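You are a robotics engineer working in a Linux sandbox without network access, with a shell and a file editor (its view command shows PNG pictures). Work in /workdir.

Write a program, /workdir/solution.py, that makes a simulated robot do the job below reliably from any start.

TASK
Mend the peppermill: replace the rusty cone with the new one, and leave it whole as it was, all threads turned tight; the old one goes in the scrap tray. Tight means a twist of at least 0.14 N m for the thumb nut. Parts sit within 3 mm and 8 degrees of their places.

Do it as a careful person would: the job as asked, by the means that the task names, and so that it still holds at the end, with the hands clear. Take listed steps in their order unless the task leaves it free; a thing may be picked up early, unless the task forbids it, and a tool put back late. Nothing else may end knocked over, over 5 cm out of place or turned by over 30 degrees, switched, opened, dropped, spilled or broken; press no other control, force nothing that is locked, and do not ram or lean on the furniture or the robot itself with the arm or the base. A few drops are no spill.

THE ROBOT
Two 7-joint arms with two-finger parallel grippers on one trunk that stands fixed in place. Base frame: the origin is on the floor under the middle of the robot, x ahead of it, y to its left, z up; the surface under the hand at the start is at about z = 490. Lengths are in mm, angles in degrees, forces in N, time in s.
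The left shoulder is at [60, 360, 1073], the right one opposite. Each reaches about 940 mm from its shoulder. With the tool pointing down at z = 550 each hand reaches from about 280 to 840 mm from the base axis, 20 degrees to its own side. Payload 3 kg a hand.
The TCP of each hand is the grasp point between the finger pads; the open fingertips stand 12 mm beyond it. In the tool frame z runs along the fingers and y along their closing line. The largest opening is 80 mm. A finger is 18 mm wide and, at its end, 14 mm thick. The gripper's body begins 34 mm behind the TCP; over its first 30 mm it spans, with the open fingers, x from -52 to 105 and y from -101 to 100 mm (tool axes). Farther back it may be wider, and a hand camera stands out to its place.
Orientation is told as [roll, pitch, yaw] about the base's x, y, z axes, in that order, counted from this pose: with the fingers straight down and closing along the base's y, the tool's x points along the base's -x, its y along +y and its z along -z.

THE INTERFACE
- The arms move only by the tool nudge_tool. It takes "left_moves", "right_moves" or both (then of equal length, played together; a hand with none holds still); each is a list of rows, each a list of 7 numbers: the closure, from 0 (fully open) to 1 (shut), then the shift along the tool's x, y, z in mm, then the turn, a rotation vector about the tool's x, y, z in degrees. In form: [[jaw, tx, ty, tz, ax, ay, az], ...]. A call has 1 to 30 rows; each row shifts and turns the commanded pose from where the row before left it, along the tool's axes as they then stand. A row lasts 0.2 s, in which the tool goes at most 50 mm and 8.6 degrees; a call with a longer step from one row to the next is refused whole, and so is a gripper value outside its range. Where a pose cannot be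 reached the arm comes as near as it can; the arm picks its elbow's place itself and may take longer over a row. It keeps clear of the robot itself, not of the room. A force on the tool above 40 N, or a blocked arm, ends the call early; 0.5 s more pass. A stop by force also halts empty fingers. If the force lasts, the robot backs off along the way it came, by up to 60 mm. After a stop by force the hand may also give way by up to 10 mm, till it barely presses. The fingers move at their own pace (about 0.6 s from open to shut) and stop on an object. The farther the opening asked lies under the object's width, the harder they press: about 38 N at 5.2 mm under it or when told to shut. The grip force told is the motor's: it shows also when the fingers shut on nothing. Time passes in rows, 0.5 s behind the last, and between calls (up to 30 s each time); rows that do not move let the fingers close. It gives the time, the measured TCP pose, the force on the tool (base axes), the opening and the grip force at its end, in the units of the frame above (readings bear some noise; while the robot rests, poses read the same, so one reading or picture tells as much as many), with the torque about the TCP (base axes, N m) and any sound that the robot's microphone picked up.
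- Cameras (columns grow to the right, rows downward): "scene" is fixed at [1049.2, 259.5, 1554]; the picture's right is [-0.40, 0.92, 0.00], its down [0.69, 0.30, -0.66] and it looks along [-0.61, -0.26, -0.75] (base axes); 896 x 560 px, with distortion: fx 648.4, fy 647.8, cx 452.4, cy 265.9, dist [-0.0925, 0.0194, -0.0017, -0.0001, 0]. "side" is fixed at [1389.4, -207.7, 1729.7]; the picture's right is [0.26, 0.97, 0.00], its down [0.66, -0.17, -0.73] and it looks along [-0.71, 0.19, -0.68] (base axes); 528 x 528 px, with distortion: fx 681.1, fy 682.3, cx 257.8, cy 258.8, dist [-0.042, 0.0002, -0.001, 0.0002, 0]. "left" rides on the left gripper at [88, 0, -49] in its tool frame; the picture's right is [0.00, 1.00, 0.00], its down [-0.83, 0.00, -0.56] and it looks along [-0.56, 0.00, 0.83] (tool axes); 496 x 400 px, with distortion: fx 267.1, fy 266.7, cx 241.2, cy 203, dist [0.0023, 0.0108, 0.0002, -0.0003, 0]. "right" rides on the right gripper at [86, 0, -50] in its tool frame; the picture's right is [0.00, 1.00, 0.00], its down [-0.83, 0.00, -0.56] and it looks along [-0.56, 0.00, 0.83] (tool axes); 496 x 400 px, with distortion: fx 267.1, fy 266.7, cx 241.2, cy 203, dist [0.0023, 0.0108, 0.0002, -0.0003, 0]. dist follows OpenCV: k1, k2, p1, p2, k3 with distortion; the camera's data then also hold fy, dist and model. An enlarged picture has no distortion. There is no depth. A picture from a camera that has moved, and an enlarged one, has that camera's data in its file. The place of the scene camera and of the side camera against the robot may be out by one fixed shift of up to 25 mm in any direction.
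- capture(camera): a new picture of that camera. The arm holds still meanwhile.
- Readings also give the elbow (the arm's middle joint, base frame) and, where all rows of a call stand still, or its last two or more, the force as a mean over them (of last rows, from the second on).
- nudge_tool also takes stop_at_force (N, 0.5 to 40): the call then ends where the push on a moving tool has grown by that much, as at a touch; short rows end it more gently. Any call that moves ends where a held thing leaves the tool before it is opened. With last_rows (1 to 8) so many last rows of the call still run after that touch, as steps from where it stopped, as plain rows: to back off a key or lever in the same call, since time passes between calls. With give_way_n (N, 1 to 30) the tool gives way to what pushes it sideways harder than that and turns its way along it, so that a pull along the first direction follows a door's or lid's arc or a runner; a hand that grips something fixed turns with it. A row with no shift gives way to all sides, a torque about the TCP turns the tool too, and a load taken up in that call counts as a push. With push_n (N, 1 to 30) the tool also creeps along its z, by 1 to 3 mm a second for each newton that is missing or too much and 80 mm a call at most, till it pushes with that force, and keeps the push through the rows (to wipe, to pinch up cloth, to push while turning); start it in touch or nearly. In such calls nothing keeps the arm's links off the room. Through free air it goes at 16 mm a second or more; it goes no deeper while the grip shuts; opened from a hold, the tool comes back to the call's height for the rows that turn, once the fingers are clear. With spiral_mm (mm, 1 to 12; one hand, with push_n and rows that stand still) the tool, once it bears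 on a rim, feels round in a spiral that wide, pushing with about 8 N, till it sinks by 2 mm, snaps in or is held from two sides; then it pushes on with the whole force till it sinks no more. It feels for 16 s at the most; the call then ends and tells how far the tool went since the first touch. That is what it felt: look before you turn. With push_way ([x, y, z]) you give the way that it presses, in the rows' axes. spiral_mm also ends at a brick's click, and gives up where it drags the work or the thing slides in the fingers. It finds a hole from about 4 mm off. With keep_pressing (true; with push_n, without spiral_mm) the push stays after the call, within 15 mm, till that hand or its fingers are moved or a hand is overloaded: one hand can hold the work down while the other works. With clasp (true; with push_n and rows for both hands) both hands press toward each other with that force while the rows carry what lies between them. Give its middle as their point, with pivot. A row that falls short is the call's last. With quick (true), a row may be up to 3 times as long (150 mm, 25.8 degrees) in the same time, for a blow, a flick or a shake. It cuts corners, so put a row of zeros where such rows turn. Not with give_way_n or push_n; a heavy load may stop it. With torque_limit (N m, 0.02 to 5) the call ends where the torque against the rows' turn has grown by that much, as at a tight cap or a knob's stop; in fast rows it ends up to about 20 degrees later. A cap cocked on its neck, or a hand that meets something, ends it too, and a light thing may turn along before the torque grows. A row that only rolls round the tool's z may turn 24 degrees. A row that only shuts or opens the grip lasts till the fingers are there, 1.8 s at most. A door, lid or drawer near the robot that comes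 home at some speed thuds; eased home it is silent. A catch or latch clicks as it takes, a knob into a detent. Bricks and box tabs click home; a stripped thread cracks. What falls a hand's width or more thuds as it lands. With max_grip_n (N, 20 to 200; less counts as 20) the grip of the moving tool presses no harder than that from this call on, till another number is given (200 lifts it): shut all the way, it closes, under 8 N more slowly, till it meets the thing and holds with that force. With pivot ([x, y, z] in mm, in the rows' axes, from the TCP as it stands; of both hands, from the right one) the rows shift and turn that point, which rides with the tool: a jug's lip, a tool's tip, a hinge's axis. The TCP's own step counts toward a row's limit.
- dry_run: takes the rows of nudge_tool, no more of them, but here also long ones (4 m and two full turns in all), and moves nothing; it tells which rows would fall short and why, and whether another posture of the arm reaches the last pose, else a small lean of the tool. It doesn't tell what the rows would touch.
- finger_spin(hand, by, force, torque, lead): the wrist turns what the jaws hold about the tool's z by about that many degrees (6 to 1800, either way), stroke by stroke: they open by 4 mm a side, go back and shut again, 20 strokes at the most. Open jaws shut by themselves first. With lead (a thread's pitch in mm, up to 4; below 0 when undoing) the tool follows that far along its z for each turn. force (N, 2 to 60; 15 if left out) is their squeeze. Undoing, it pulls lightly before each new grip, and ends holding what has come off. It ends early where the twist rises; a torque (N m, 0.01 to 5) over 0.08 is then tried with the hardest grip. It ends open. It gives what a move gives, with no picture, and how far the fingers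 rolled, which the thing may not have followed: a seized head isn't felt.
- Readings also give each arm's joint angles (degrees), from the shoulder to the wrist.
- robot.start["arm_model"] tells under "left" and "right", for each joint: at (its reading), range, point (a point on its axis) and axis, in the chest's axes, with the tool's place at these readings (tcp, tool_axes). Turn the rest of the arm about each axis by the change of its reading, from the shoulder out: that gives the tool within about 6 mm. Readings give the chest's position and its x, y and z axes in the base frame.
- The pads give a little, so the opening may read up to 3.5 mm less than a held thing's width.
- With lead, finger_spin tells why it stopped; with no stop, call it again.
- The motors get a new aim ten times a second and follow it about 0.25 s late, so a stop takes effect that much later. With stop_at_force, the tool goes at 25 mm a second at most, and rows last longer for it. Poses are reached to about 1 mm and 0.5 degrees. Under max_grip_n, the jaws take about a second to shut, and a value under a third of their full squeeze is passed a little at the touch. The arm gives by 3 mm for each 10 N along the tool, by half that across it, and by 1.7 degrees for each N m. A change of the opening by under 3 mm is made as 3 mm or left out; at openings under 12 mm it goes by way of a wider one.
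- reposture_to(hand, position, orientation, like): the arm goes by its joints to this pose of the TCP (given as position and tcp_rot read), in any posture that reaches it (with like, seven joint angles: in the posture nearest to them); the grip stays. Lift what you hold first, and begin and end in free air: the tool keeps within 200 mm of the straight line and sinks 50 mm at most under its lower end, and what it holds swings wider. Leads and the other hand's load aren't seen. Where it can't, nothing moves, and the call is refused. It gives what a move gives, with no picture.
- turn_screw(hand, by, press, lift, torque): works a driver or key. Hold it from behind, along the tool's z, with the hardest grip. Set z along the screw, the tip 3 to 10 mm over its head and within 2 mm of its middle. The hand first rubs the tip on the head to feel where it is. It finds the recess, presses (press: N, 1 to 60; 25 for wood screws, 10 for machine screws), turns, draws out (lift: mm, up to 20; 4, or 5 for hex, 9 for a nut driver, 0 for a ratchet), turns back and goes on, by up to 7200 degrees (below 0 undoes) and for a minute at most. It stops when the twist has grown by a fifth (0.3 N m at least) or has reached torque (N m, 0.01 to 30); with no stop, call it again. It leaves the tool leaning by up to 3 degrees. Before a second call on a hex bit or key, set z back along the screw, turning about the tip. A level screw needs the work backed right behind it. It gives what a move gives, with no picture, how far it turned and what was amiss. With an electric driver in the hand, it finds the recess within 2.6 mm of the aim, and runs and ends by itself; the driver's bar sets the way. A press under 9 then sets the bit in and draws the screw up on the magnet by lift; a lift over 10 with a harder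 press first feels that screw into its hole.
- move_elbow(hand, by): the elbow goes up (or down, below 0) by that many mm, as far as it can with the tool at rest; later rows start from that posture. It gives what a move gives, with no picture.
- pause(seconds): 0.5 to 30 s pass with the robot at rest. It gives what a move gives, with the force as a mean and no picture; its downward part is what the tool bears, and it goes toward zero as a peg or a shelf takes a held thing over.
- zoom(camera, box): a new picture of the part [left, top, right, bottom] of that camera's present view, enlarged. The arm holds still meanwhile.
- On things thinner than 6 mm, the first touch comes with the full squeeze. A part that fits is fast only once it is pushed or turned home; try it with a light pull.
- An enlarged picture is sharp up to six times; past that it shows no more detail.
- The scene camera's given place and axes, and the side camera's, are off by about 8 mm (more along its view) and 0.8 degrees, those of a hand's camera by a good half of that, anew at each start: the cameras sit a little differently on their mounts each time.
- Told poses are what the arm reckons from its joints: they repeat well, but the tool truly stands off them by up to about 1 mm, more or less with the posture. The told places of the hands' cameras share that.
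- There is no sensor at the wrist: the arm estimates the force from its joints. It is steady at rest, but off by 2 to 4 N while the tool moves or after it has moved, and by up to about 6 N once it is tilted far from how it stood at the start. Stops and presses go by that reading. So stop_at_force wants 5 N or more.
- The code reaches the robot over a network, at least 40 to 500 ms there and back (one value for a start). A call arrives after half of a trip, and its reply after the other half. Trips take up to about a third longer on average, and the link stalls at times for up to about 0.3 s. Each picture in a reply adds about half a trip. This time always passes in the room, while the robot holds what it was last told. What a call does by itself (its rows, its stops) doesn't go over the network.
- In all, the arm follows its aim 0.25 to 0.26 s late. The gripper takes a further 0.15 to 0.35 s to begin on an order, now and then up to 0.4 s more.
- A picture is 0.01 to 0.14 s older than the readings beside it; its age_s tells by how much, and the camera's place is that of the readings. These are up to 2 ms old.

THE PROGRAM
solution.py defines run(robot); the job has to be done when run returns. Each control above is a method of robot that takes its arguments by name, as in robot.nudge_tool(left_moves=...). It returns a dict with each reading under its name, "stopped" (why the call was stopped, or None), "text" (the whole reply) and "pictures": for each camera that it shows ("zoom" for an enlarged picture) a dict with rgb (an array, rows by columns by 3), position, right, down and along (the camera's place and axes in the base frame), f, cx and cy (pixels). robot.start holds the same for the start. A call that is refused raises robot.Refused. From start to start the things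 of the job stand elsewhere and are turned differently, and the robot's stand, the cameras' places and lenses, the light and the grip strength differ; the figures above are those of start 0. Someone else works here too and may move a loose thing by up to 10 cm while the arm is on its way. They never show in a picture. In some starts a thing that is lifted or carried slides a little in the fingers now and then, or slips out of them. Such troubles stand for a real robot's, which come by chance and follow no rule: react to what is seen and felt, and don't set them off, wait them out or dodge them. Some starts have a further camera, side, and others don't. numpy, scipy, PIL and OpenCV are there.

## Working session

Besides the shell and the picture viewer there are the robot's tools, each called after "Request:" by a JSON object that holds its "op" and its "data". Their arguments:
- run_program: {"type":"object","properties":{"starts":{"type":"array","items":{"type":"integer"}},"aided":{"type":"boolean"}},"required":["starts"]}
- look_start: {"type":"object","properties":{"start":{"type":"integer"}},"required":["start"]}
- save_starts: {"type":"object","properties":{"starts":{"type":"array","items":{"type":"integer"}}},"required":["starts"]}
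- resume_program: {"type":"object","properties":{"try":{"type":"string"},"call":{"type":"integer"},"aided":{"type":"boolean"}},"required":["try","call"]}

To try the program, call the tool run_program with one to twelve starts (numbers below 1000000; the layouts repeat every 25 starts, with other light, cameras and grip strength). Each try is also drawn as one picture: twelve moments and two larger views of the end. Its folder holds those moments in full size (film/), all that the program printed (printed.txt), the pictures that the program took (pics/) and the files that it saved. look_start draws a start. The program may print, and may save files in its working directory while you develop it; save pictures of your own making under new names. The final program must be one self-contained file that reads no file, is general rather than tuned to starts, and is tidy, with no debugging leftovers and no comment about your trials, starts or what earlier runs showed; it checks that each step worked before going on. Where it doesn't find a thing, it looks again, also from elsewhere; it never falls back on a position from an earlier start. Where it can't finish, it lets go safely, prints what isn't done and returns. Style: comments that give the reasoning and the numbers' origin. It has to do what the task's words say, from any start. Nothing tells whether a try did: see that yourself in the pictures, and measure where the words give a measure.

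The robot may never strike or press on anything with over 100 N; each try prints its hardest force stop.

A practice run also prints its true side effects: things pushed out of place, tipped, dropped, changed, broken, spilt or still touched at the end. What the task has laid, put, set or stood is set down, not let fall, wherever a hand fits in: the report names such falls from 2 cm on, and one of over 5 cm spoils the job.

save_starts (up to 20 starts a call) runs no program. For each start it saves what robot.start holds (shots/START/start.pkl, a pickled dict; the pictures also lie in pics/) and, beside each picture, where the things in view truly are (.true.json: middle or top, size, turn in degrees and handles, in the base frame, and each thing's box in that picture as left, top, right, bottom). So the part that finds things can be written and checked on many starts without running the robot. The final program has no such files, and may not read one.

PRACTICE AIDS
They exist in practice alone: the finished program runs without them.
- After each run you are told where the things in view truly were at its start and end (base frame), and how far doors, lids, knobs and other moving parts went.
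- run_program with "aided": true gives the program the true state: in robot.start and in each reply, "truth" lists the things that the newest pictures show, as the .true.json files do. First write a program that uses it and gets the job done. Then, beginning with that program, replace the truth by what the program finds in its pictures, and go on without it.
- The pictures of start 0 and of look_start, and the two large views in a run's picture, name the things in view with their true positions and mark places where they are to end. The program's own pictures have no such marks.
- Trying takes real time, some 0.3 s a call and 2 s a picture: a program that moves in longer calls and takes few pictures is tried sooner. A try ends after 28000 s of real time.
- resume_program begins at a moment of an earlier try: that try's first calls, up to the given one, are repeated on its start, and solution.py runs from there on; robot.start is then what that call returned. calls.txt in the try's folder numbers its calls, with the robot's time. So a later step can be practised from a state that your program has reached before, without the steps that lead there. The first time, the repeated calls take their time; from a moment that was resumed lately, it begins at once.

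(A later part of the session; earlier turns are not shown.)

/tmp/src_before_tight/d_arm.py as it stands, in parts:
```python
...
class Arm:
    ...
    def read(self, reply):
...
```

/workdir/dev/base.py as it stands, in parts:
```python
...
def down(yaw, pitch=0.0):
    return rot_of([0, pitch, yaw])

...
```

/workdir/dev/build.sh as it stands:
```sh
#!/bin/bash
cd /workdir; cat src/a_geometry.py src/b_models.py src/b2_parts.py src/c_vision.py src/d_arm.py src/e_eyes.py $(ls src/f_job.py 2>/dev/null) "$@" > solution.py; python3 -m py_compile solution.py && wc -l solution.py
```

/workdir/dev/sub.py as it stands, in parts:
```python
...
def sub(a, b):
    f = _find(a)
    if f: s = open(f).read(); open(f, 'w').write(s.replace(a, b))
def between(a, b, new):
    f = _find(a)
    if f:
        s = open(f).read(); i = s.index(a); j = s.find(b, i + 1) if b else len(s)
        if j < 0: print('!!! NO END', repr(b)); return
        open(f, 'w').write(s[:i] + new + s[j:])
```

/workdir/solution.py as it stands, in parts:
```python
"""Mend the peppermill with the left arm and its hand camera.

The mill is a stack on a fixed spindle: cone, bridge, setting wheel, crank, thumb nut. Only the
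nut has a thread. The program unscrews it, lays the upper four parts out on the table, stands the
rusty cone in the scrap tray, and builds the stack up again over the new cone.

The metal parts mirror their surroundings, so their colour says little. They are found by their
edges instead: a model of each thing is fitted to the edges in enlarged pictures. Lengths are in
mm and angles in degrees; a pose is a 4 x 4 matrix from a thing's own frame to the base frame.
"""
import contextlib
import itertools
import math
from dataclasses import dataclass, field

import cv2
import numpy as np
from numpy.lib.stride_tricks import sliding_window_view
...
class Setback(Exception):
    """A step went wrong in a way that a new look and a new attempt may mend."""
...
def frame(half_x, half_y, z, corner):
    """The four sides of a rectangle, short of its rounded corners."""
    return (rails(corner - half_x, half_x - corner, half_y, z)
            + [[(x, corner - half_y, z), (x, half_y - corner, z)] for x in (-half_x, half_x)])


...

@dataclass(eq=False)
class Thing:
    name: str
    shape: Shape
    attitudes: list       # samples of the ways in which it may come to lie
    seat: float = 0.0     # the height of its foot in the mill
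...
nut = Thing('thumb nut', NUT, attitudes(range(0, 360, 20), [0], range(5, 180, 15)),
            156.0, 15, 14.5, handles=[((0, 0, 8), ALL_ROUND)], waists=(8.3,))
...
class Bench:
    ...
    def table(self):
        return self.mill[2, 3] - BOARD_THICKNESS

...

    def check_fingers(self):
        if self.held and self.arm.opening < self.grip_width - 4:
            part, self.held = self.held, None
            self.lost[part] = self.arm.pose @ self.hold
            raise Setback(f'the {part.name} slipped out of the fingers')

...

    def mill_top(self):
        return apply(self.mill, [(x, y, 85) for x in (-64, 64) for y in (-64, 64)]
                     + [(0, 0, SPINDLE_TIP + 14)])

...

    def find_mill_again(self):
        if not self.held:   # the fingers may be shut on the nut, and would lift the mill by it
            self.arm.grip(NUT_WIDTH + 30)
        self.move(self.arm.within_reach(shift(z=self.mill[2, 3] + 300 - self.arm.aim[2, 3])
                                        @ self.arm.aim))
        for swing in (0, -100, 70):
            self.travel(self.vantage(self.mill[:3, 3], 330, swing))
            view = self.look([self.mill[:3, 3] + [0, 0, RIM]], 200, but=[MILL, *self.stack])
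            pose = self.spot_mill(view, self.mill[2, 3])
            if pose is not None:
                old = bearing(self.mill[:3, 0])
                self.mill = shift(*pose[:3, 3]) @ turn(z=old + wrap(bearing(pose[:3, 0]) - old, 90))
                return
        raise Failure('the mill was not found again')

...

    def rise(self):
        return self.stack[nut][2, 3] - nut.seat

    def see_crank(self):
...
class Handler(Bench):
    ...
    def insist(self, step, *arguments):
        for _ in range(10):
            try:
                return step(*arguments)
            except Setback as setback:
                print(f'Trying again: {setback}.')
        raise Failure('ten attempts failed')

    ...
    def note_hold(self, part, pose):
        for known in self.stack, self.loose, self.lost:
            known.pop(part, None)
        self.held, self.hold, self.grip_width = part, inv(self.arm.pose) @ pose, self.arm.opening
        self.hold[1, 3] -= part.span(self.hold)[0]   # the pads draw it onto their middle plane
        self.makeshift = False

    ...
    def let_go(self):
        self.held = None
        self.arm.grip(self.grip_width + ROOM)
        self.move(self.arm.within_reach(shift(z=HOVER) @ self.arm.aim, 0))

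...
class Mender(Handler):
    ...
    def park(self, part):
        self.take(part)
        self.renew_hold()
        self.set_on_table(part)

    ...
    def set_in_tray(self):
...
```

```bash
cd /workdir && sed -n 1,400p src/f_job.py
```

```text
# ------------------------------------------------------------------------------------- handling

HOVER = 55.0     # the TCP's height over a grip for the last look
ROOM = 14.0      # how much wider than a part the fingers open to take it or let it go
STROKE = 300.0   # the last joint runs through 328 degrees


def width_at(part, pose, grasp):
    return part.span(inv(grasp) @ pose)[1]


class Handler(Bench):
    """Taking parts and putting them down. After a Setback each step goes on from what is so."""

    def __init__(self, robot):
        super().__init__(robot)
        self.other = Arm(robot, 'right')
        self.yaws = {}   # how each part sat on the spindle at first
        self.failed = []   # the grasps that were tried in vain since the last good one

    def insist(self, step, *arguments):
        for _ in range(10):
            try:
                return step(*arguments)
            except Setback as setback:
                print(f'Trying again: {setback}.')
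        raise Failure('ten attempts failed')

    # ----- choosing a grasp

    def grasps(self, part, pose, yaw=None):
        """Tool poses that hold an upright part, those nearest to this yaw of the tool first."""
        yaw = self.arm.coordinates(self.arm.aim)[3] if yaw is None else yaw
        for lean in (0, 10, -10, 20, -20) if part.shape is CONE else (0,):
            poses = [pose @ shift(z=part.grip) @ turn(z=skew) @ turn(y=lean) @ DOWN
                     for skew in part.skews]
            if part is not crank:
                poses.sort(key=lambda grasp: abs(self.arm.coordinates(grasp)[3] - yaw))
            yield from poses

    def over_spindle(self, part, grasp):
        """From a grasp of the seated part, the pose in which its foot is 5 mm over the tip."""
        return shift(z=SPINDLE_TIP + 5 - part.seat) @ grasp

    def seating(self, part, hold, exact=False):
        """The tool pose that seats a part held like this, turned as it was if that can be."""
        for yaw in sorted(range(0, 1 if exact else 360, part.period), key=lambda a: abs(wrap(a))):
            pose = self.mill @ shift(z=part.seat) @ turn(z=self.yaws[part] + yaw) @ inv(hold)
            if self.arm.reaches(pose) and self.arm.reaches(self.over_spindle(part, pose)):
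                return pose
        return None

    def fits(self, grasp, opening):
        """Whether the arm reaches a grasp and can come to it along the fingers."""
        return all(self.arm.reaches(pose) and self.clearance(pose, opening, load=False) > 0.3
                   for pose in (grasp @ shift(z=-back) for back in (0, 25, HOVER)))

    def opening_for(self, part, pose, grasp):
        """How far the fingers open for a grasp, less far where it is cramped; 0 if neither fits."""
        width = width_at(part, pose, grasp)
        return next((width + room for room in (ROOM, 6) if self.fits(grasp, width + room)), 0)

    def untried(self, pose):
        return not any(alike(pose, old) for old in self.failed)

    def feasible(self, part, pose, grasps):
        """Those of the grasps that the hand can take, and that are unlike the failed ones."""
        return (grasp for grasp in grasps if self.untried(grasp) and part.clears(inv(grasp) @ pose)
                and self.opening_for(part, pose, grasp))

    def proper_grasp(self, part, pose):
        """A grasp of a standing part from which it is seated, if it can be as it sat; or None."""
        if tilt(pose) > LEVEL:
            return None
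        # The nut is taken with the hand wound up for its first turn.
        wound = self.arm.middle_yaw(self.mill[:3, 3]) + STROKE / 2
        grasps = self.feasible(part, pose, self.grasps(part, pose, wound if part is nut else None))
        if part in (bridge, wheel, crank):
            return min(grasps, default=None, key=lambda grasp: [
                self.seating(part, inv(grasp) @ pose, exact) is None for exact in (True, False)])
        return next(grasps, None)

    def makeshift_grasp(self, part, pose):
        """Any grasp across a shank or bar of a part that lies tilted or cramped; or None.

        The hand leans toward the part's top as far as there is room, which makes it easier to
        stand the part up. From 100 degrees between the two on, the right hand has to help anyway.
        """
        # The pads hold a shank that lies 20 degrees askew, and the stubby nut however it lies.
        askews = range(-80, 81, 20) if part is nut else (0, 20, -20)
        choices = []
        for point, skews in part.handles:
            for skew, lean, askew in itertools.product(skews, range(-180, 180, 8), askews):
                grasp = pose @ shift(*point) @ turn(z=skew) @ turn(y=lean) @ DOWN @ turn(x=askew)
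                slant = tilt(grasp @ DOWN)
                cost = min(abs(lean), 100) + 0.3 * slant + 3 * abs(askew)
                # Up to 14 mm higher the very fingertips still pinch it.
                choices += [(cost + rise**3 / 20, shift(z=rise) @ grasp)
                            for rise in (0, 3, 6, 8, 10, 12, 14) if slant < 50]
        choices.sort(key=lambda choice: choice[0])
        centred = (grasp @ shift(y=part.span(inv(grasp) @ pose)[0]) for _, grasp in choices)
        return next(self.feasible(part, pose, centred), None)

    def tight_grasp(self, part, pose):
        """The roomiest pinch with the last 2 mm of the fingertips, as in the hopper; or None.

        The model of the hand is on the large side, so 2 mm too little are worth a gentle try.
        """
        handle = pose @ shift(*part.handles[0][0])
        width = width_at(part, pose, handle @ DOWN)

        def grasp_at(x):
            skew, lean, askew, aside, rise = x
            grasp = shift(z=rise) @ handle @ turn(z=skew) @ turn(y=lean) @ DOWN @ turn(x=askew)
            return grasp @ shift(aside, part.span(inv(grasp) @ pose)[0])

        def lack(x):
            grasp = grasp_at(x)
            if tilt(grasp @ DOWN) > 50 or not (self.arm.reaches(grasp) and self.untried(grasp)):
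                return 100 + tilt(grasp @ DOWN)
            bite = width_at(part, pose, grasp @ shift(z=-2))
            room = min(self.clearance(grasp @ shift(z=-back), width + 6, load=False)
                       for back in (0, 15))
            return 2 * max(abs(bite - width) - 1, 0) - room

        ranges = [(0, 360), (-180, 180), (-20, 20), (-7, 7), (0, 18)]
        best = differential_evolution(lack, ranges, seed=0, maxiter=50, polish=False)
        return grasp_at(best.x) if best.fun < 2 else None

    # ----- taking

    def close_on(self, part, pose, grasp):
        """Come down around the part, shut the fingers and check that they hold it."""
        opening = self.arm.asked
        self.move(grasp @ shift(z=-28))
        # A touch on the last 3 mm is only the fingertips meeting what the part lies on.
        if self.arm.feel(grasp, 7.0) and (inv(self.arm.aim) @ grasp)[2, 3] > 3:
            self.move(grasp @ shift(z=-HOVER))
            raise Setback(f'the fingers met something at the {part.name}')
        self.arm.play([grasp] * 2)
        self.arm.grip(0.0)
        # The pads give, and more so at their very tips.
        if not -5.5 < self.arm.opening - width_at(part, pose, grasp) < 3:
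            self.arm.grip(opening)
            self.move(grasp @ shift(z=-HOVER))
            raise Setback(f'the fingers did not close on the {part.name}')
        self.note_hold(part, pose)

    def note_hold(self, part, pose):
        for known in self.stack, self.loose, self.lost:
            known.pop(part, None)
        self.held, self.hold, self.grip_width = part, inv(self.arm.pose) @ pose, self.arm.opening
        self.hold[1, 3] -= part.span(self.hold)[0]   # the pads draw it onto their middle plane
        self.makeshift = False

    def lift(self, goal):
        """Draw the held part up to the goal, and tell whether it came.

        If it binds, or the fingers have caught the mill, it is left where it was: a pull of 13 N
        would lift the whole mill.
        """
        start = self.arm.aim
        stopped = self.arm.feel(goal, 10.0)
        self.check_fingers()
        if stopped:
            self.arm.feel(start, 10.0)
            self.let_go()
        return not stopped

    def take_off(self, part):
        """Lift a part off the spindle."""
        for _ in range(2):
            pose = self.place(part)
            grasp = next((g for g in self.grasps(part, pose) if self.arm.reaches(g)
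                          and self.arm.reaches(self.over_spindle(part, g))), None)
            if grasp is None:
                raise Failure(f'the {part.name} is out of reach')
            self.arm.asked = width_at(part, pose, grasp) + ROOM
            self.travel(self.arm.within_reach(shift(z=LOOK_HEIGHT - part.seat - part.grip) @ grasp))
            self.see_mill()
            if part is crank:
                self.see_crank()
            change = self.place(part) @ inv(pose)
            if abs(bearing(change[:3, 0])) < 10:
                break
        seat = self.stack[part]
        self.close_on(part, self.place(part), change @ grasp)
        if not self.lift(self.over_spindle(part, self.arm.aim)):
            self.stack[part] = seat
            raise Setback(f'the {part.name} binds on the spindle')

    def drag(self, part, pose):
        """Draw a cramped part 60 mm into the open under the shut fingertips, if there is a way."""
        points, others = apply(pose, part.shape.points), self.things(but=[part, BOARD])

        def room(step, things):
            return min(shape.gap(apply(inv(at), points + step + [0, 0, 3])).min()
                       for shape, at in things)

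        steps = [step for step in (60 * turn(z=way)[:3, 0] for way in ALL_ROUND)
                 if all(room(share * step, self.things(but=[part])) > 0 for share in (0.3, 0.6, 1))]
        # The palm needs 110 mm of room at most; beyond that, nearer to the robot is better.
        steps.sort(key=lambda step: apart(shift(*step) @ pose, shift(*self.arm.shoulder)) / 4
                   - min(room(step, others), 110))
        for lean, step, (handle, _), yaw in itertools.product((0, -20, 20, 40), steps[:6],
                                                              part.handles, ALL_ROUND):
            x, y, _ = apply(pose, handle)
            top = points[np.hypot(*(points[:, :2] - [x, y]).T) < 18, 2].max()
            touch = shift(x, y, top + 7) @ turn(z=yaw) @ turn(y=lean) @ DOWN @ shift(z=-12)
            # The hand will go 8 mm lower than that, and the palm needs room to follow.
            if self.untried(touch) and all(
                    self.fits(at, 0) and self.gaps(apply(at, PALM.points)).min() > 10
                    for at in (shift(*(share * step)) @ touch for share in (0, 0.5, 1))):
                self.arm.asked = 0.0
                self.travel(touch @ shift(z=-HOVER))
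                self.move(touch @ shift(z=-10))
                del self.loose[part]
                self.lost[part] = shift(*step / 2) @ pose
                self.failed.append(touch)
                if self.arm.feel(shift(z=-20) @ touch, 6.0, 10.0):
                    # Another millimetre makes 3 N, and the pads grip better than the table does.
                    self.move(shift(z=-1) @ self.arm.aim)
                    self.arm.feel(shift(*step) @ self.arm.aim, 10.0)
                self.move(self.arm.aim @ shift(z=-HOVER))
                return True
        return False

    def pick_up(self, part):
        """Take a part from where it lies, after a last look from close by."""
        for _ in range(8):
            just_found = part in self.lost
            if just_found:
                self.find_lost(part)
            if part not in self.loose:
                return
            pose = self.loose[part]
            proper = self.proper_grasp(part, pose)
            grasp = self.makeshift_grasp(part, pose) if proper is None else proper
            if (grasp is None or len(self.failed) % 3 == 2) and self.drag(part, pose):
                continue
            if grasp is None:
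                grasp = self.tight_grasp(part, pose)
            if grasp is None and not self.failed:
                raise Failure(f'the hand cannot get at the {part.name}')
            if grasp is None:   # only the grasps that have failed before are left
                self.failed = []
                continue
            self.arm.asked = self.opening_for(part, pose, grasp) or width_at(part, pose, grasp) + 6
            self.travel(grasp @ shift(z=-HOVER))
            seen = self.see_close(part, pose, 12)
            # The mill may hide a part from here that the search has just seen from elsewhere.
            if seen is None and not (just_found and apart(pose, self.mill) < 150):
                self.lost[part] = pose
                continue
            self.loose[part] = seen = pose if seen is None else seen
            if apart(seen, pose) < 4 and abs(bearing((seen @ inv(pose))[:3, 0])) < 5:
                # Unless the grasp succeeds, the fingers may have pushed the part anywhere.
                self.failed.append(grasp)
                self.lost[part] = seen
                self.close_on(part, seen, seen @ inv(pose) @ grasp)
                if not self.lift(self.arm.aim @ shift(z=-28)):
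                    self.lost[part] = seen
                    raise Setback(f'the {part.name} did not come free')
                self.makeshift, self.failed = proper is None, []
                return
        raise Setback(f'the {part.name} did not stay where it was seen')

    # ----- putting down

    def lower(self, goal, beyond=6.0):
        """Go down till the load meets something. Returns how far over the goal that was."""
        stopped = self.arm.feel(shift(z=-beyond) @ goal, 6.0, 10.0)
        self.check_fingers()
        return self.arm.pose[2, 3] - goal[2, 3] if stopped else -math.inf

    def let_go(self):
        self.held = None
        self.arm.grip(self.grip_width + ROOM)
        self.move(self.arm.within_reach(shift(z=HOVER) @ self.arm.aim, 0))

    def footing(self, part):
        """How the held part is to meet a level top: as upright as the hand allows.

        Set on the edge of its foot and let go, it rocks upright. A cone's weight lies 13 mm over a
        foot of 17 mm radius, so it does so from up to 51 degrees; the others are about as steady.
        From a steeper lean it tips onto its side, and is then taken again from nearer its top.
        """
        axis = np.cross(inv(self.hold)[:3, 2], [0, 0, -1])
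        poses = []
        for lean in range(0, 181, 3):
            pose = turn(*(lean * axis / max(np.linalg.norm(axis), 1e-9)))
            pose = shift(z=-apply(pose, part.shape.points)[:, 2].min()) @ pose
            grasp = pose @ inv(self.hold)
            if tilt(grasp @ DOWN) < 48 and apply(grasp, PALM.points)[:, 2].min() > 2:
                poses.append(pose)
        heights = [apply(pose, part.shape.middle)[2] for pose in poses]
        for pose, height in zip(poses, heights):
            if tilt(pose) < 40 or height < min(heights) + 15:   # nothing is stood on end to topple
                return pose
        raise Failure(f'the {part.name} cannot be laid down')

    def free_place(self, part, footing):
        """Where to set the held part down like this, with room to take it again.

        Returns the tool's pose for that, and the pose in which the part will settle.
        """
        now = bearing((self.arm.aim @ self.hold @ inv(footing))[:3, 0])
        others = self.things(but=[BOARD])
        for spot, swing in itertools.product(self.spots, (0, 45, -45, 90, -90, 135, -135, 180)):
            place = shift(*spot, self.table()) @ turn(z=now + swing)
            points, settled = apply(place @ footing, part.shape.points), place @ part.rest
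            goal = place @ footing @ inv(self.hold)
            # If the part has slid up between the fingers, their tips meet the table first.
            tips = apply(goal, [(x, y, 12) for x in (-9, 9) for y in (-40, 40)])[:, 2].min()
            goal = shift(z=max(self.table() + 2 - tips, 0)) @ goal
            if (self.bare(points).min() > 25 and self.arm.slack(goal) > 40
                    and all(shape.gap(apply(inv(at), points)).min() > 50 for shape, at in others)
                    and self.fits(goal, self.grip_width + ROOM)
                    and self.clearance(shift(z=15) @ goal, 60, load=False) > 14
                    and next(self.feasible(part, settled, self.grasps(part, settled)), None)
                    is not None):
                return goal, settled
        raise Failure(f'there is no room for the {part.name}')

    def set_on_table(self, part):
        """Stand the held part on bare table near the mill."""
        # The two palms get past each other only if the hands come from nearly opposite sides.
        if tilt(self.hold @ DOWN) > 140 and self.arm is not self.other and self.turn_over(part):
            return
        goal, settled = self.free_place(part, self.footing(part))
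        # The last 50 mm are felt for, in case something has been put there.
        self.travel(shift(z=50) @ goal)
        stopped = self.arm.feel(shift(z=10) @ goal, 6.0)
        self.check_fingers()
        # A part that meets the table aslant rights itself in the fingers and comes down farther.
        # The fingertips stay 2 mm off the table, or they would scrape it as they open.
        beyond = np.clip(self.clearance(goal, self.grip_width, load=False) - 2, 0, 25)
        if stopped or self.lower(goal, beyond) > 8:
            self.spots = [spot for spot in self.spots if apart(shift(*spot), settled) > 40]
            self.move(shift(z=30) @ self.arm.aim)
            raise Setback(f'the {part.name} did not meet the table where it should')
        if self.makeshift:   # it may rock or roll when let go
            self.lost[part] = settled
        else:
            self.loose[part] = settled
        self.let_go()

    def unload(self):
        if self.held:
            self.set_on_table(self.held)

    def turn_over(self, part):
        """Pass a part that is held from below to the right hand, which stands it on the table."""
        left, right, home = self.arm, self.other, self.other.aim
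        middle = np.array([self.mill[0, 3] - 200, 0, self.table() + 230])
        # The left hand swings inward till the part's top faces the right hand.
        yaw, lean = min(itertools.product((90, -90), range(0, 91, 5)),
                        key=lambda a: (tool(middle, a[0], (-a[1], 0)) @ self.hold)[1, 2])
        self.travel(tool(middle, yaw))
        self.move(tool(middle, yaw, (-lean, 0)))
        self.renew_hold()
        pose = left.pose @ self.hold
        in_the_way = Shape(4.0, *finger_blocks(left.opening), *PALM.pieces)
        grasps = (pose @ shift(x, y, max(z, 11)) @ turn(z=skew) @ DOWN
                  for (x, y, z), skews in part.handles for skew in skews)
        grasp = max((g for g in grasps if right.reaches(g) and part.clears(inv(g) @ pose)),
                    key=lambda g: min(6, in_the_way.gap(apply(
                        inv(left.pose) @ g, hand_points(width_at(part, pose, g)))).min()),
                    default=None)
        if grasp is None:
            return False
        right.asked = width_at(part, pose, grasp) + ROOM
        try:
            if right.move(grasp @ shift(z=-120), grasp @ shift(z=-35)) or right.feel(grasp, 7.0):
                right.move(grasp @ shift(z=-120))
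                return False
            right.grip(0.0)
            self.held = None
            left.grip(self.grip_width + ROOM)
            left.move(left.aim @ shift(z=-60), tool(middle + [0, 430, 100], 0))
            self.arm = right
            self.note_hold(part, pose)
            self.grip_width, self.makeshift = part.span(self.hold)[1], True
            self.move(tool(middle, right.coordinates(right.aim)[3]))
            self.insist(self.unload)
            return True
        finally:
            self.arm = left
            right.move(shift(z=max(middle[2] - right.aim[2, 3], 0)) @ right.aim, home)

    def renew_hold(self):
        """For laying a part down the reckoned hold will do, if the camera cannot make it out."""
        with contextlib.suppress(Setback):
            self.see_hold()


# ------------------------------------------------------------------------------------------ job
```

```bash
cd /workdir && sed -n 400,760p src/f_job.py
```

```text
TIGHT = 0.14   # N m


class Mender(Handler):
    """The steps of the job."""

    def __init__(self, robot):
        super().__init__(robot)
        self.first_place = None   # the mill's pose before it was touched
        self.misses = 0   # how often a part did not go onto the spindle
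        self.idle_torques = []   # what the arm reads about the spindle with nothing in its fingers

    def take_stock(self):
        """Note how bridge and crank stand, and find the board, the tray and the new cone."""
        self.stack = {part: shift(z=part.seat) for part in (old_cone, wheel, nut)}
        _, pose = self.see_on_spindle(self.see_mill(), bridge, (0, 90), [0])
        self.mill = self.mill @ turn(z=90 * round(bearing(pose[:3, 0]) / 90))
        self.stack[bridge] = shift(z=bridge.seat)
        self.first_place = self.mill
        self.see_crank()
        self.yaws = {part: bearing(pose[:3, 0]) for part, pose in self.stack.items()}
        self.survey()
        self.search(tray, shift(y=-150) @ self.mill, fallen=False)
        self.search(new_cone, shift(y=150) @ self.mill, fallen=False)

    def take(self, part):
        """Get a part into the fingers, upright, from wherever it is."""
        for _ in range(6):
            if part in self.lost or part in self.loose:
                self.pick_up(part)
            if part is nut and part in self.stack:
                self.unscrew()
            elif part in self.stack:
                self.take_off(part)
            self.makeshift |= tilt(self.hold @ DOWN) > 25
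            if not self.makeshift:
                return
            self.renew_hold()
            self.set_on_table(part)
        raise Failure(f'the {part.name} cannot be set upright')

    def park(self, part):
        self.take(part)
        self.renew_hold()
        self.set_on_table(part)

    def scrap(self):
        """Stand the rusty cone in the tray."""
        try:
            self.take(old_cone)
        except Failure:
            if self.in_tray(old_cone):
                return   # it has slipped into the tray, to where the hand does not fit in
            raise
        if tray in self.loose:
            self.travel(self.arm.within_reach(shift(z=90) @ self.tray_goal(), 0))
            seen = self.see_close(tray, self.loose[tray], 15)
            if seen is None:
                self.lost[tray] = self.loose[tray]
            else:
                self.loose[tray] = seen
        if tray in self.lost:
            self.search(tray, self.lost[tray], fallen=False)
        self.see_hold()
        self.set_in_tray()

    def set_in_tray(self):
        goal = self.tray_goal()
        self.travel(shift(z=30) @ goal)
        stopped = self.arm.feel(shift(z=10) @ goal, 6.0)
        self.check_fingers()
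        if stopped or abs(self.lower(goal)) > 5.9:
            self.move(shift(z=40) @ self.arm.aim)
            raise Setback('the rusty cone did not meet the floor of the tray')
        pose = shift(*(self.arm.pose @ self.hold)[:2, 3], self.loose[tray][2, 3] + TRAY_FLOOR)
        self.let_go()
        seen = self.see_close(old_cone, pose, 12)
        if seen is None:
            self.lost[old_cone] = pose
            raise Setback('the rusty cone was not seen in the tray')
        self.loose[old_cone] = seen

    def tray_goal(self):
        """The tool pose that stands the held cone in the tray, as near its middle as can be."""
        middle = self.loose[tray] @ shift(z=TRAY_FLOOR)
        outward = bearing(middle[:3, 3] - self.arm.shoulder)
        now = bearing((self.arm.aim @ self.hold)[:3, 0])
        # The floor of 83 x 103 mm leaves the skirt 25 and 35 mm to each side.
        places = list(itertools.product((0, 15, -15), (0, 25, -25)))
        for lean, place in itertools.product((0, 8, 16), places):
            foot = apply(middle, [*place, 16.7 * math.sin(math.radians(lean))])
            for way, swing in itertools.product((0, 40, -40) if lean else (0,),
                                                sorted(range(-180, 180, 20), key=abs)):
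                goal = (shift(*foot) @ turn(z=outward + way) @ turn(y=-lean)
                        @ turn(z=now + swing - outward - way) @ inv(self.hold))
                if self.arm.slack(goal) > 8 and self.fits(goal, self.grip_width + ROOM):
                    return goal
        raise Failure('the hand cannot get at the tray')

    def put_on(self, part):
        """Thread a part onto the spindle and lower it to its seat."""
        self.take(part)
        if part is new_cone:   # it is round, so it goes in turned as it is
            self.yaws[part] = bearing((inv(self.mill) @ self.arm.aim @ self.hold)[:3, 0])
        over = self.over_spindle(part, self.aim_at_seat(part))
        self.travel(self.arm.within_reach(shift(z=8) @ over, 0))
        self.see_mill()
        self.see_hold()
        goal = self.aim_at_seat(part)
        over = self.over_spindle(part, goal)
        self.move(over)
        self.arm.play([self.arm.aim] * 3)
        # The arm is good to a millimetre and a bore has 0.3 mm of play. The chamfers make up the
        # rest: the arm gives 1 mm sideways to 7 N, which takes about twice that push on them. That
        # holds for the tip, and again 12 mm lower, where the spindle thickens under its thread.
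        stopped = self.arm.feel(shift(z=-20) @ over, 14.0, 10.0)
        stopped = stopped or self.arm.feel(shift(z=5) @ goal, 9.0)
        self.check_fingers()
        rise = self.arm.pose[2, 3] - goal[2, 3] if stopped else self.lower(goal)
        if rise > 2.5 or rise < -6:
            self.heed(self.arm.feel(over, 10.0))
            self.miss(f'the {part.name} did not go down to its seat')
        yaw = bearing((inv(self.mill) @ goal @ self.hold)[:3, 0])
        self.stack[part] = shift(z=part.seat) @ turn(z=yaw)
        self.let_go()

    def miss(self, reason):
        """After every second miss the part is taken anew: it may not be held as it seems."""
        self.misses += 1
        self.makeshift = self.misses % 2 == 0
        raise Setback(reason)

    def aim_at_seat(self, part):
        goal = self.seating(part, self.hold)
        if goal is None:
            raise Failure(f'the {part.name} cannot be brought to its seat')
        return goal

    # ----- the nut

    def around_nut(self, rise, swing):
        """The tool on the spindle's axis, swung from the middle of the last joint's range.

        With each stroke the mill creeps by as much as the hand is off its axis. So the hand leans
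        up to a millimetre toward where the mill first stood, which keeps it there.
        """
        back = np.clip((self.first_place - self.mill)[:2, 3] / 2, -0.8, 0.8)
        point = self.mill[:3, 3] + [*back, nut.seat + nut.grip + rise]
        return tool(point, self.arm.middle_yaw(point) + swing)

    def roll(self, angle, rise=0.0, **options):
        """Turn the hand about its own axis, rising evenly; above zero undoes the nut."""
        count = max(math.ceil(abs(angle) / 23), 1)
        return self.arm.play([shift(z=rise * share) @ self.arm.aim @ turn(z=-angle * share)
                              for share in np.arange(1, count + 1) / count], **options)

    def twist(self, angle, extra=0.0):
        """Turn the nut, following its thread. A jam ends the turn before it can drag the mill."""
        lead = angle / 360 * PITCH
        self.stack[nut] = shift(z=lead) @ self.stack[nut]
        return self.roll(angle, lead + extra, torque_limit=0.45 if angle > 0 else 0.3)

    def grip_nut(self, swing):
        """Wind the open hand to swing, renew the nut's rise, and shut the fingers on it."""
        self.arm.grip(NUT_WIDTH + ROOM)
        if apart(self.arm.aim, self.mill) > 3 or self.arm.aim[2, 3] > self.place(nut)[2, 3] + 30:
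            self.travel(self.arm.within_reach(self.around_nut(70, swing)))
            self.see_mill()
            self.move(self.around_nut(30, swing))
            self.heed(self.arm.feel(self.around_nut(self.rise(), swing), 7.0))
        else:
            self.heed(self.roll(self.arm.coordinates(self.around_nut(0, swing))[3]
                                - self.arm.coordinates(self.arm.aim)[3]))
        self.move(self.around_nut(self.rise(), swing))
        self.idle_torques.append(self.arm.torque[2])
        self.move(self.around_nut(self.see_nut(), swing))
        self.idle_torques.append(self.arm.torque[2])
        self.arm.grip(0.0)
        if abs(self.arm.opening - NUT_WIDTH) > 2.5:
            self.arm.grip(NUT_WIDTH + ROOM)
            raise Setback('the fingers did not close on the thumb nut')

    def unscrew(self):
        """Undo the nut stroke by stroke, and lift it off as soon as a light pull finds it free."""
        for _ in range(16):
            self.grip_nut(-STROKE / 2)
            hold = inv(self.arm.pose) @ self.place(nut)
            # Near the thread's end the hand runs ahead of it, to keep the free nut off the tip.
            ahead = 0.8 if self.rise() > THREAD - 2.5 else 0.0
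            self.twist(STROKE, ahead)
            low = self.arm.aim
            if ahead and not self.arm.feel(shift(z=8) @ low, 6.0, 10.0):
                self.note_hold(nut, self.arm.pose @ hold)
                self.grip_width = NUT_WIDTH
                self.check_fingers()
                self.move(self.arm.within_reach(shift(z=5) @ self.arm.aim, 0))
                return
            if ahead:
                self.move(shift(z=-ahead) @ low)
        raise Failure('the thumb nut does not come off')

    def start_nut(self):
        """Set the nut on the spindle's tip and give it its first turn."""
        self.take(nut)
        self.travel(self.arm.within_reach(self.around_nut(25, STROKE / 2), 0))
        self.see_mill()
        self.see_hold()
        turned = self.around_nut(0, STROKE / 2) @ self.hold
        axis = shift(*self.mill[:3, 3]) @ shift(z=SPINDLE_TIP) @ turn(z=bearing(turned[:3, 0]))
        goal = axis @ inv(self.hold)
        self.move(shift(z=5) @ goal)
        self.arm.play([self.arm.aim] * 3)
        if abs(self.lower(goal)) > 4:
            self.move(shift(z=20) @ goal)
            self.miss('the thumb nut did not meet the spindle')
        # Another millimetre keeps it pressed on the tip with about 3 N.
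        axis[2, 3] += self.arm.aim[2, 3] - goal[2, 3] - 1.0
        self.arm.play([axis @ shift(z=-angle / 360 * PITCH) @ turn(z=-angle) @ inv(self.hold)
                       for angle in np.linspace(0, STROKE, 39)[1:]], torque_limit=0.3)
        self.check_fingers()
        self.held, self.stack[nut] = None, shift(z=nut.seat + THREAD - 1)

    def screw_down(self):
        """Run the nut down to a third of a turn short of its seat."""
        if nut in self.lost:
            self.find_lost(nut)
        if nut not in self.stack:
            self.start_nut()
        for _ in range(14):
            self.grip_nut(STROKE / 2)
            left = self.rise() / PITCH * 360
            if left < 170:
                break
            # As long as the thread may not have caught, the hand presses lightly.
            press = 1.0 if self.rise() > THREAD - 0.7 else 0.0
            if self.twist(-min(STROKE, left - 120), -press) and left < 360:
                break   # it has met its seat a little early
        else:
            raise Failure('the thumb nut does not run down its thread')
        self.arm.grip(NUT_WIDTH + ROOM)

    def tighten(self):
        """Turn the nut on in small steps till the pads slip on it.

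        They do so at 0.2 to 0.35 N m, which is tight and overdoes nothing. One reading is good to
        0.08 N m, hence the mean of eight, taken against the readings with open fingers.
        """
        self.grip_nut(STROKE / 2)
        # Pressed down by 2 mm, about 7 N, the mill holds more twist before it turns along.
        self.move(shift(z=-2) @ self.arm.aim)
        torques, yaw = [0.0] * 7, bearing(self.mill[:3, 0])
        for _ in range(int(STROKE / 10)):
            self.heed(self.roll(-10, -0.1))
            torques.append(self.arm.torque[2] - np.mean(self.idle_torques))
            if torques[-1] > TIGHT / 2:
                self.see_mill()
            # The mill turns along only from 0.3 N m on, so that tells as much.
            dragged = wrap(yaw - bearing(self.mill[:3, 0])) > 6
            tight = dragged or np.mean(torques[-8:]) > 1.15 * TIGHT
            if tight:
                break
        self.arm.grip(NUT_WIDTH + ROOM)
        self.move(shift(z=40) @ self.arm.aim)
        if not tight:
            raise Setback('the thumb nut is not tight')

    def crank_offset(self):
        """Look at the mill from above. Returns how far the crank is turned from how it was."""
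        self.travel(self.vantage(self.mill[:3, 3], LOOK_HEIGHT + 15))
        self.see_mill()
        self.see_crank()
        return wrap(bearing(self.stack[crank][:3, 0]) - self.yaws[crank])

    def set_crank(self):
        """Nudge the crank back to how it was, with the fingers astride its arm."""
        for _ in range(3):
            offset = self.crank_offset()
            if abs(offset) < 2.5:
                return
            path = [self.mill @ turn(z=self.yaws[crank] + a) @ shift(35, 0, crank.seat + 14)
                    for a in np.linspace(offset, 0, 2 + int(abs(offset) / 4))]
            # Leaning the hand 6 degrees gains 20 mm of reach.
            choices = [[pose @ turn(x=lean) @ turn(z=swing) @ DOWN for pose in path]
                       for lean in (0, 6, -6) for swing in (0, 180)]
            poses = next((poses for poses in choices if all(map(self.arm.reaches, poses))), None)
            if poses is None:
                return
            self.arm.asked = 28.0
            self.move(self.arm.within_reach(shift(z=60) @ poses[0], 0), shift(z=20) @ poses[0])
            self.heed(self.arm.feel(poses[0], 7.0))
            self.arm.grip(14.5)   # the arm is 12.7 mm wide
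            self.heed(self.arm.play(poses + poses[-1:] * 2))
            self.arm.grip(28.0)
            self.move(self.arm.within_reach(shift(z=60) @ self.arm.aim, 0))

    def fasten(self):
        """Screw the nut on tight, with the crank where it was.

        The nut may take the crank along as it seats. The crank still turns under the tight nut,
        so it is then turned back, and the nut is tried once more.
        """
        self.insist(self.screw_down)
        for _ in range(3):
            self.insist(self.tighten)
            if abs(self.insist(self.crank_offset)) < 4:
                return
            self.insist(self.set_crank)
        raise Failure('the crank does not stay in its place')

    # ----- the whole

    def plan(self):
        """The steps in their order, each as its wording, its method and the method's arguments."""
        return [('find the mill', self.calibrate),
                ('find the tray and the new cone', self.take_stock),
                *((f'take off the {part.name}', self.park, part)
                  for part in (nut, crank, wheel, bridge)),
                ('put the rusty cone in the tray', self.scrap),
                *((f'put on the {part.name}', self.put_on, part)
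                  for part in (new_cone, bridge, wheel, crank)),
                ('screw the thumb nut on tight', self.fasten)]

    def withdraw(self):
        """Lay down what is still held, and take the open hand up and back to where it began."""
        with contextlib.suppress(Failure):
            self.insist(self.unload)
        if self.held:   # there is no free place, so it is set on whatever is below
            self.arm.feel(shift(z=self.table() - self.arm.aim[2, 3]) @ self.arm.aim)
        self.arm.grip(min(self.arm.opening + ROOM, 80.0))
        rise = max(self.arm.home[2, 3] - self.arm.aim[2, 3], 0)
        self.arm.move(shift(z=min(rise, HOVER)) @ self.arm.aim,
                      self.arm.within_reach(shift(z=rise) @ self.arm.aim), self.arm.home)


def run(robot):
    mender = Mender(robot)
    steps = mender.plan()
    try:
        # The right hand waits out of the left arm's way.
        mender.other.move(tool((400, -560, mender.other.aim[2, 3]), 0))
        while steps:
            mender.insist(*steps[0][1:])
            del steps[0]
        print('The mill is mended.')
    except (Failure, robot.Refused) as reason:
        print(f'Stopped: {reason}. Not done: {", ".join(step[0] for step in steps)}.')
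    with contextlib.suppress(robot.Refused):
        mender.withdraw()
```

```bash
cd /workdir && cat dev/sub.py; awk 'length>100 {print FILENAME": "FNR": "length": "$0}' src/*.py; cat src/a_geometry.py src/b_models.py src/b2_parts.py src/c_vision.py src/d_arm.py src/e_eyes.py src/f_job.py > /tmp/all.py; python3 - <<'E'
import ast,re,collections
src=open('/tmp/all.py').read()
t=ast.parse(src)
defs=set()
for n in ast.walk(t):
    if isinstance(n,(ast.FunctionDef,ast.ClassDef)): defs.add(n.name)
    if isinstance(n,ast.Name) and isinstance(n.ctx,ast.Store): defs.add(n.id)
    if isinstance(n,ast.Attribute) and isinstance(n.ctx,ast.Store): defs.add(n.attr)
    if isinstance(n,ast.alias): defs.add((n.asname or n.name).split('.')[0])
    if isinstance(n,ast.arg): defs.add(n.arg)
loads=collections.Counter()
for n in ast.walk(t):
    if isinstance(n,ast.Name) and isinstance(n.ctx,ast.Load): loads[n.id]+=1
    if isinstance(n,ast.Attribute) and isinstance(n.ctx,ast.Load): loads[n.attr]+=1
print([d for d in defs if not loads[d]])
# per function unused locals
for f in ast.walk(t):
    if isinstance(f,ast.FunctionDef):
        st={n.id for n in ast.walk(f) if isinstance(n,ast.Name) and isinstance(n.ctx,ast.Store)}|{a.arg for a in f.args.args}
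        ld={n.id for n in ast.walk(f) if isinstance(n,ast.Name) and isinstance(n.ctx,ast.Load)}
        u=st-ld-{'_','self'}
        if u: print(f.name,u)
E
```

```text
import glob
def _find(a):
    hits = [f for f in sorted(glob.glob('/workdir/src/*.py')) for _ in range(open(f).read().count(a))]
    if len(hits) != 1: print('!!! NOT APPLIED', len(hits), repr(a[:90])); return None
    return hits[0]
def sub(a, b):
    f = _find(a)
    if f: s = open(f).read(); open(f, 'w').write(s.replace(a, b))
def between(a, b, new):
    f = _find(a)
    if f:
        s = open(f).read(); i = s.index(a); j = s.find(b, i + 1) if b else len(s)
        if j < 0: print('!!! NO END', repr(b)); return
        open(f, 'w').write(s[:i] + new + s[j:])
src/c_vision.py: 256: 101:     if thing is bridge:   # any straight edge is like it, but it is under 0.3 as bright as the ground
['_', 'run']
edges {'eye'}
```

```bash
cd /workdir && cat > /tmp/ed.py <<'E'
exec(open('/workdir/dev/sub.py').read())
between('"""Mend the peppermill with', 'import contextlib', '''"""Mend the peppermill with the left arm and its hand camera.

The mill is a stack on a fixed spindle: cone, bridge, setting wheel, crank, thumb nut. Only the
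nut has a thread. The program unscrews it, lays the upper four parts out on the table, stands the
rusty cone in the scrap tray, builds the stack up again over the new cone and tightens the nut.

The metal parts mirror their surroundings, so their colour says little. They are found by their
edges instead: a model of each thing is fitted to the edges in enlarged pictures.

Every step checks its outcome by a picture, the opening or the force. A part that has slipped or
been moved is searched for, picked up as it lies and stood upright before the step goes on; the
right hand helps only to turn over a part that has landed upside down.

Lengths are in mm and angles in degrees; a pose is a 4 x 4 matrix from a thing's own frame to the
base frame.
"""
''')
sub('''    if thing is bridge:   # any straight edge is like it, but it is under 0.3 as bright as the ground
        return colour.max()''', '''    if thing is bridge:
        # Any straight edge is like it, but it is under 0.3 times as bright as the ground.
        return colour.max()''')
sub('''@dataclass(eq=False)
class Thing:
    name: str''', '''@dataclass(eq=False)
class Thing:
    """A loose thing of the job, with what it takes to find and to hold it."""

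    name: str''')
sub('''    def insist(self, step, *arguments):
        for _''', '''    def insist(self, step, *arguments):
        """Run a step, and run it again after each Setback."""
        for _''')
sub('''    def check_fingers(self):
        if''', '''    def check_fingers(self):
        """The fingers press on all the time, so they shut further once the part is gone."""
        if''')
sub('''    def note_hold(self, part, pose):
        for''', '''    def note_hold(self, part, pose):
        """Record that the fingers have shut on a part that was at this pose."""
        for''')
sub('''    def let_go(self):
        self''', '''    def let_go(self):
        """Open the fingers and draw them straight up off the part."""
        self''')
sub('''    def park(self, part):
        self''', '''    def park(self, part):
        """Take a part off the mill and stand it on the table."""
        self''')
sub('''    def set_in_tray(self):
        goal''', '''    def set_in_tray(self):
        """Lower the held cone till it meets the tray's floor, let go, and see that it is there."""
        goal''')
sub('''    def rise(self):
        return''', '''    def rise(self):
        """How far the nut is over its seat."""
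        return''')
sub('''    def find_mill_again(self):
        if''', '''    def find_mill_again(self):
        """Rise, and look for the mill around its last place from up to three sides."""
        if''')
sub('''    def mill_top(self):
        return''', '''    def mill_top(self):
        """The points that a picture of the mill has to show: the box's corners and the nut's top."""
        return'''.replace("The points that a picture of the mill has to show: the box's corners and the nut's top.", "What a picture of the mill has to show: the box's top corners and the nut."))
E
python3 /tmp/ed.py; awk 'length>100 {print FILENAME": "FNR": "length": "$0}' src/*.py; dev/build.sh; grep -n -i -E "debug|truth|trial|pickle|open\(" solution.py
```

```text
2034 solution.py
```

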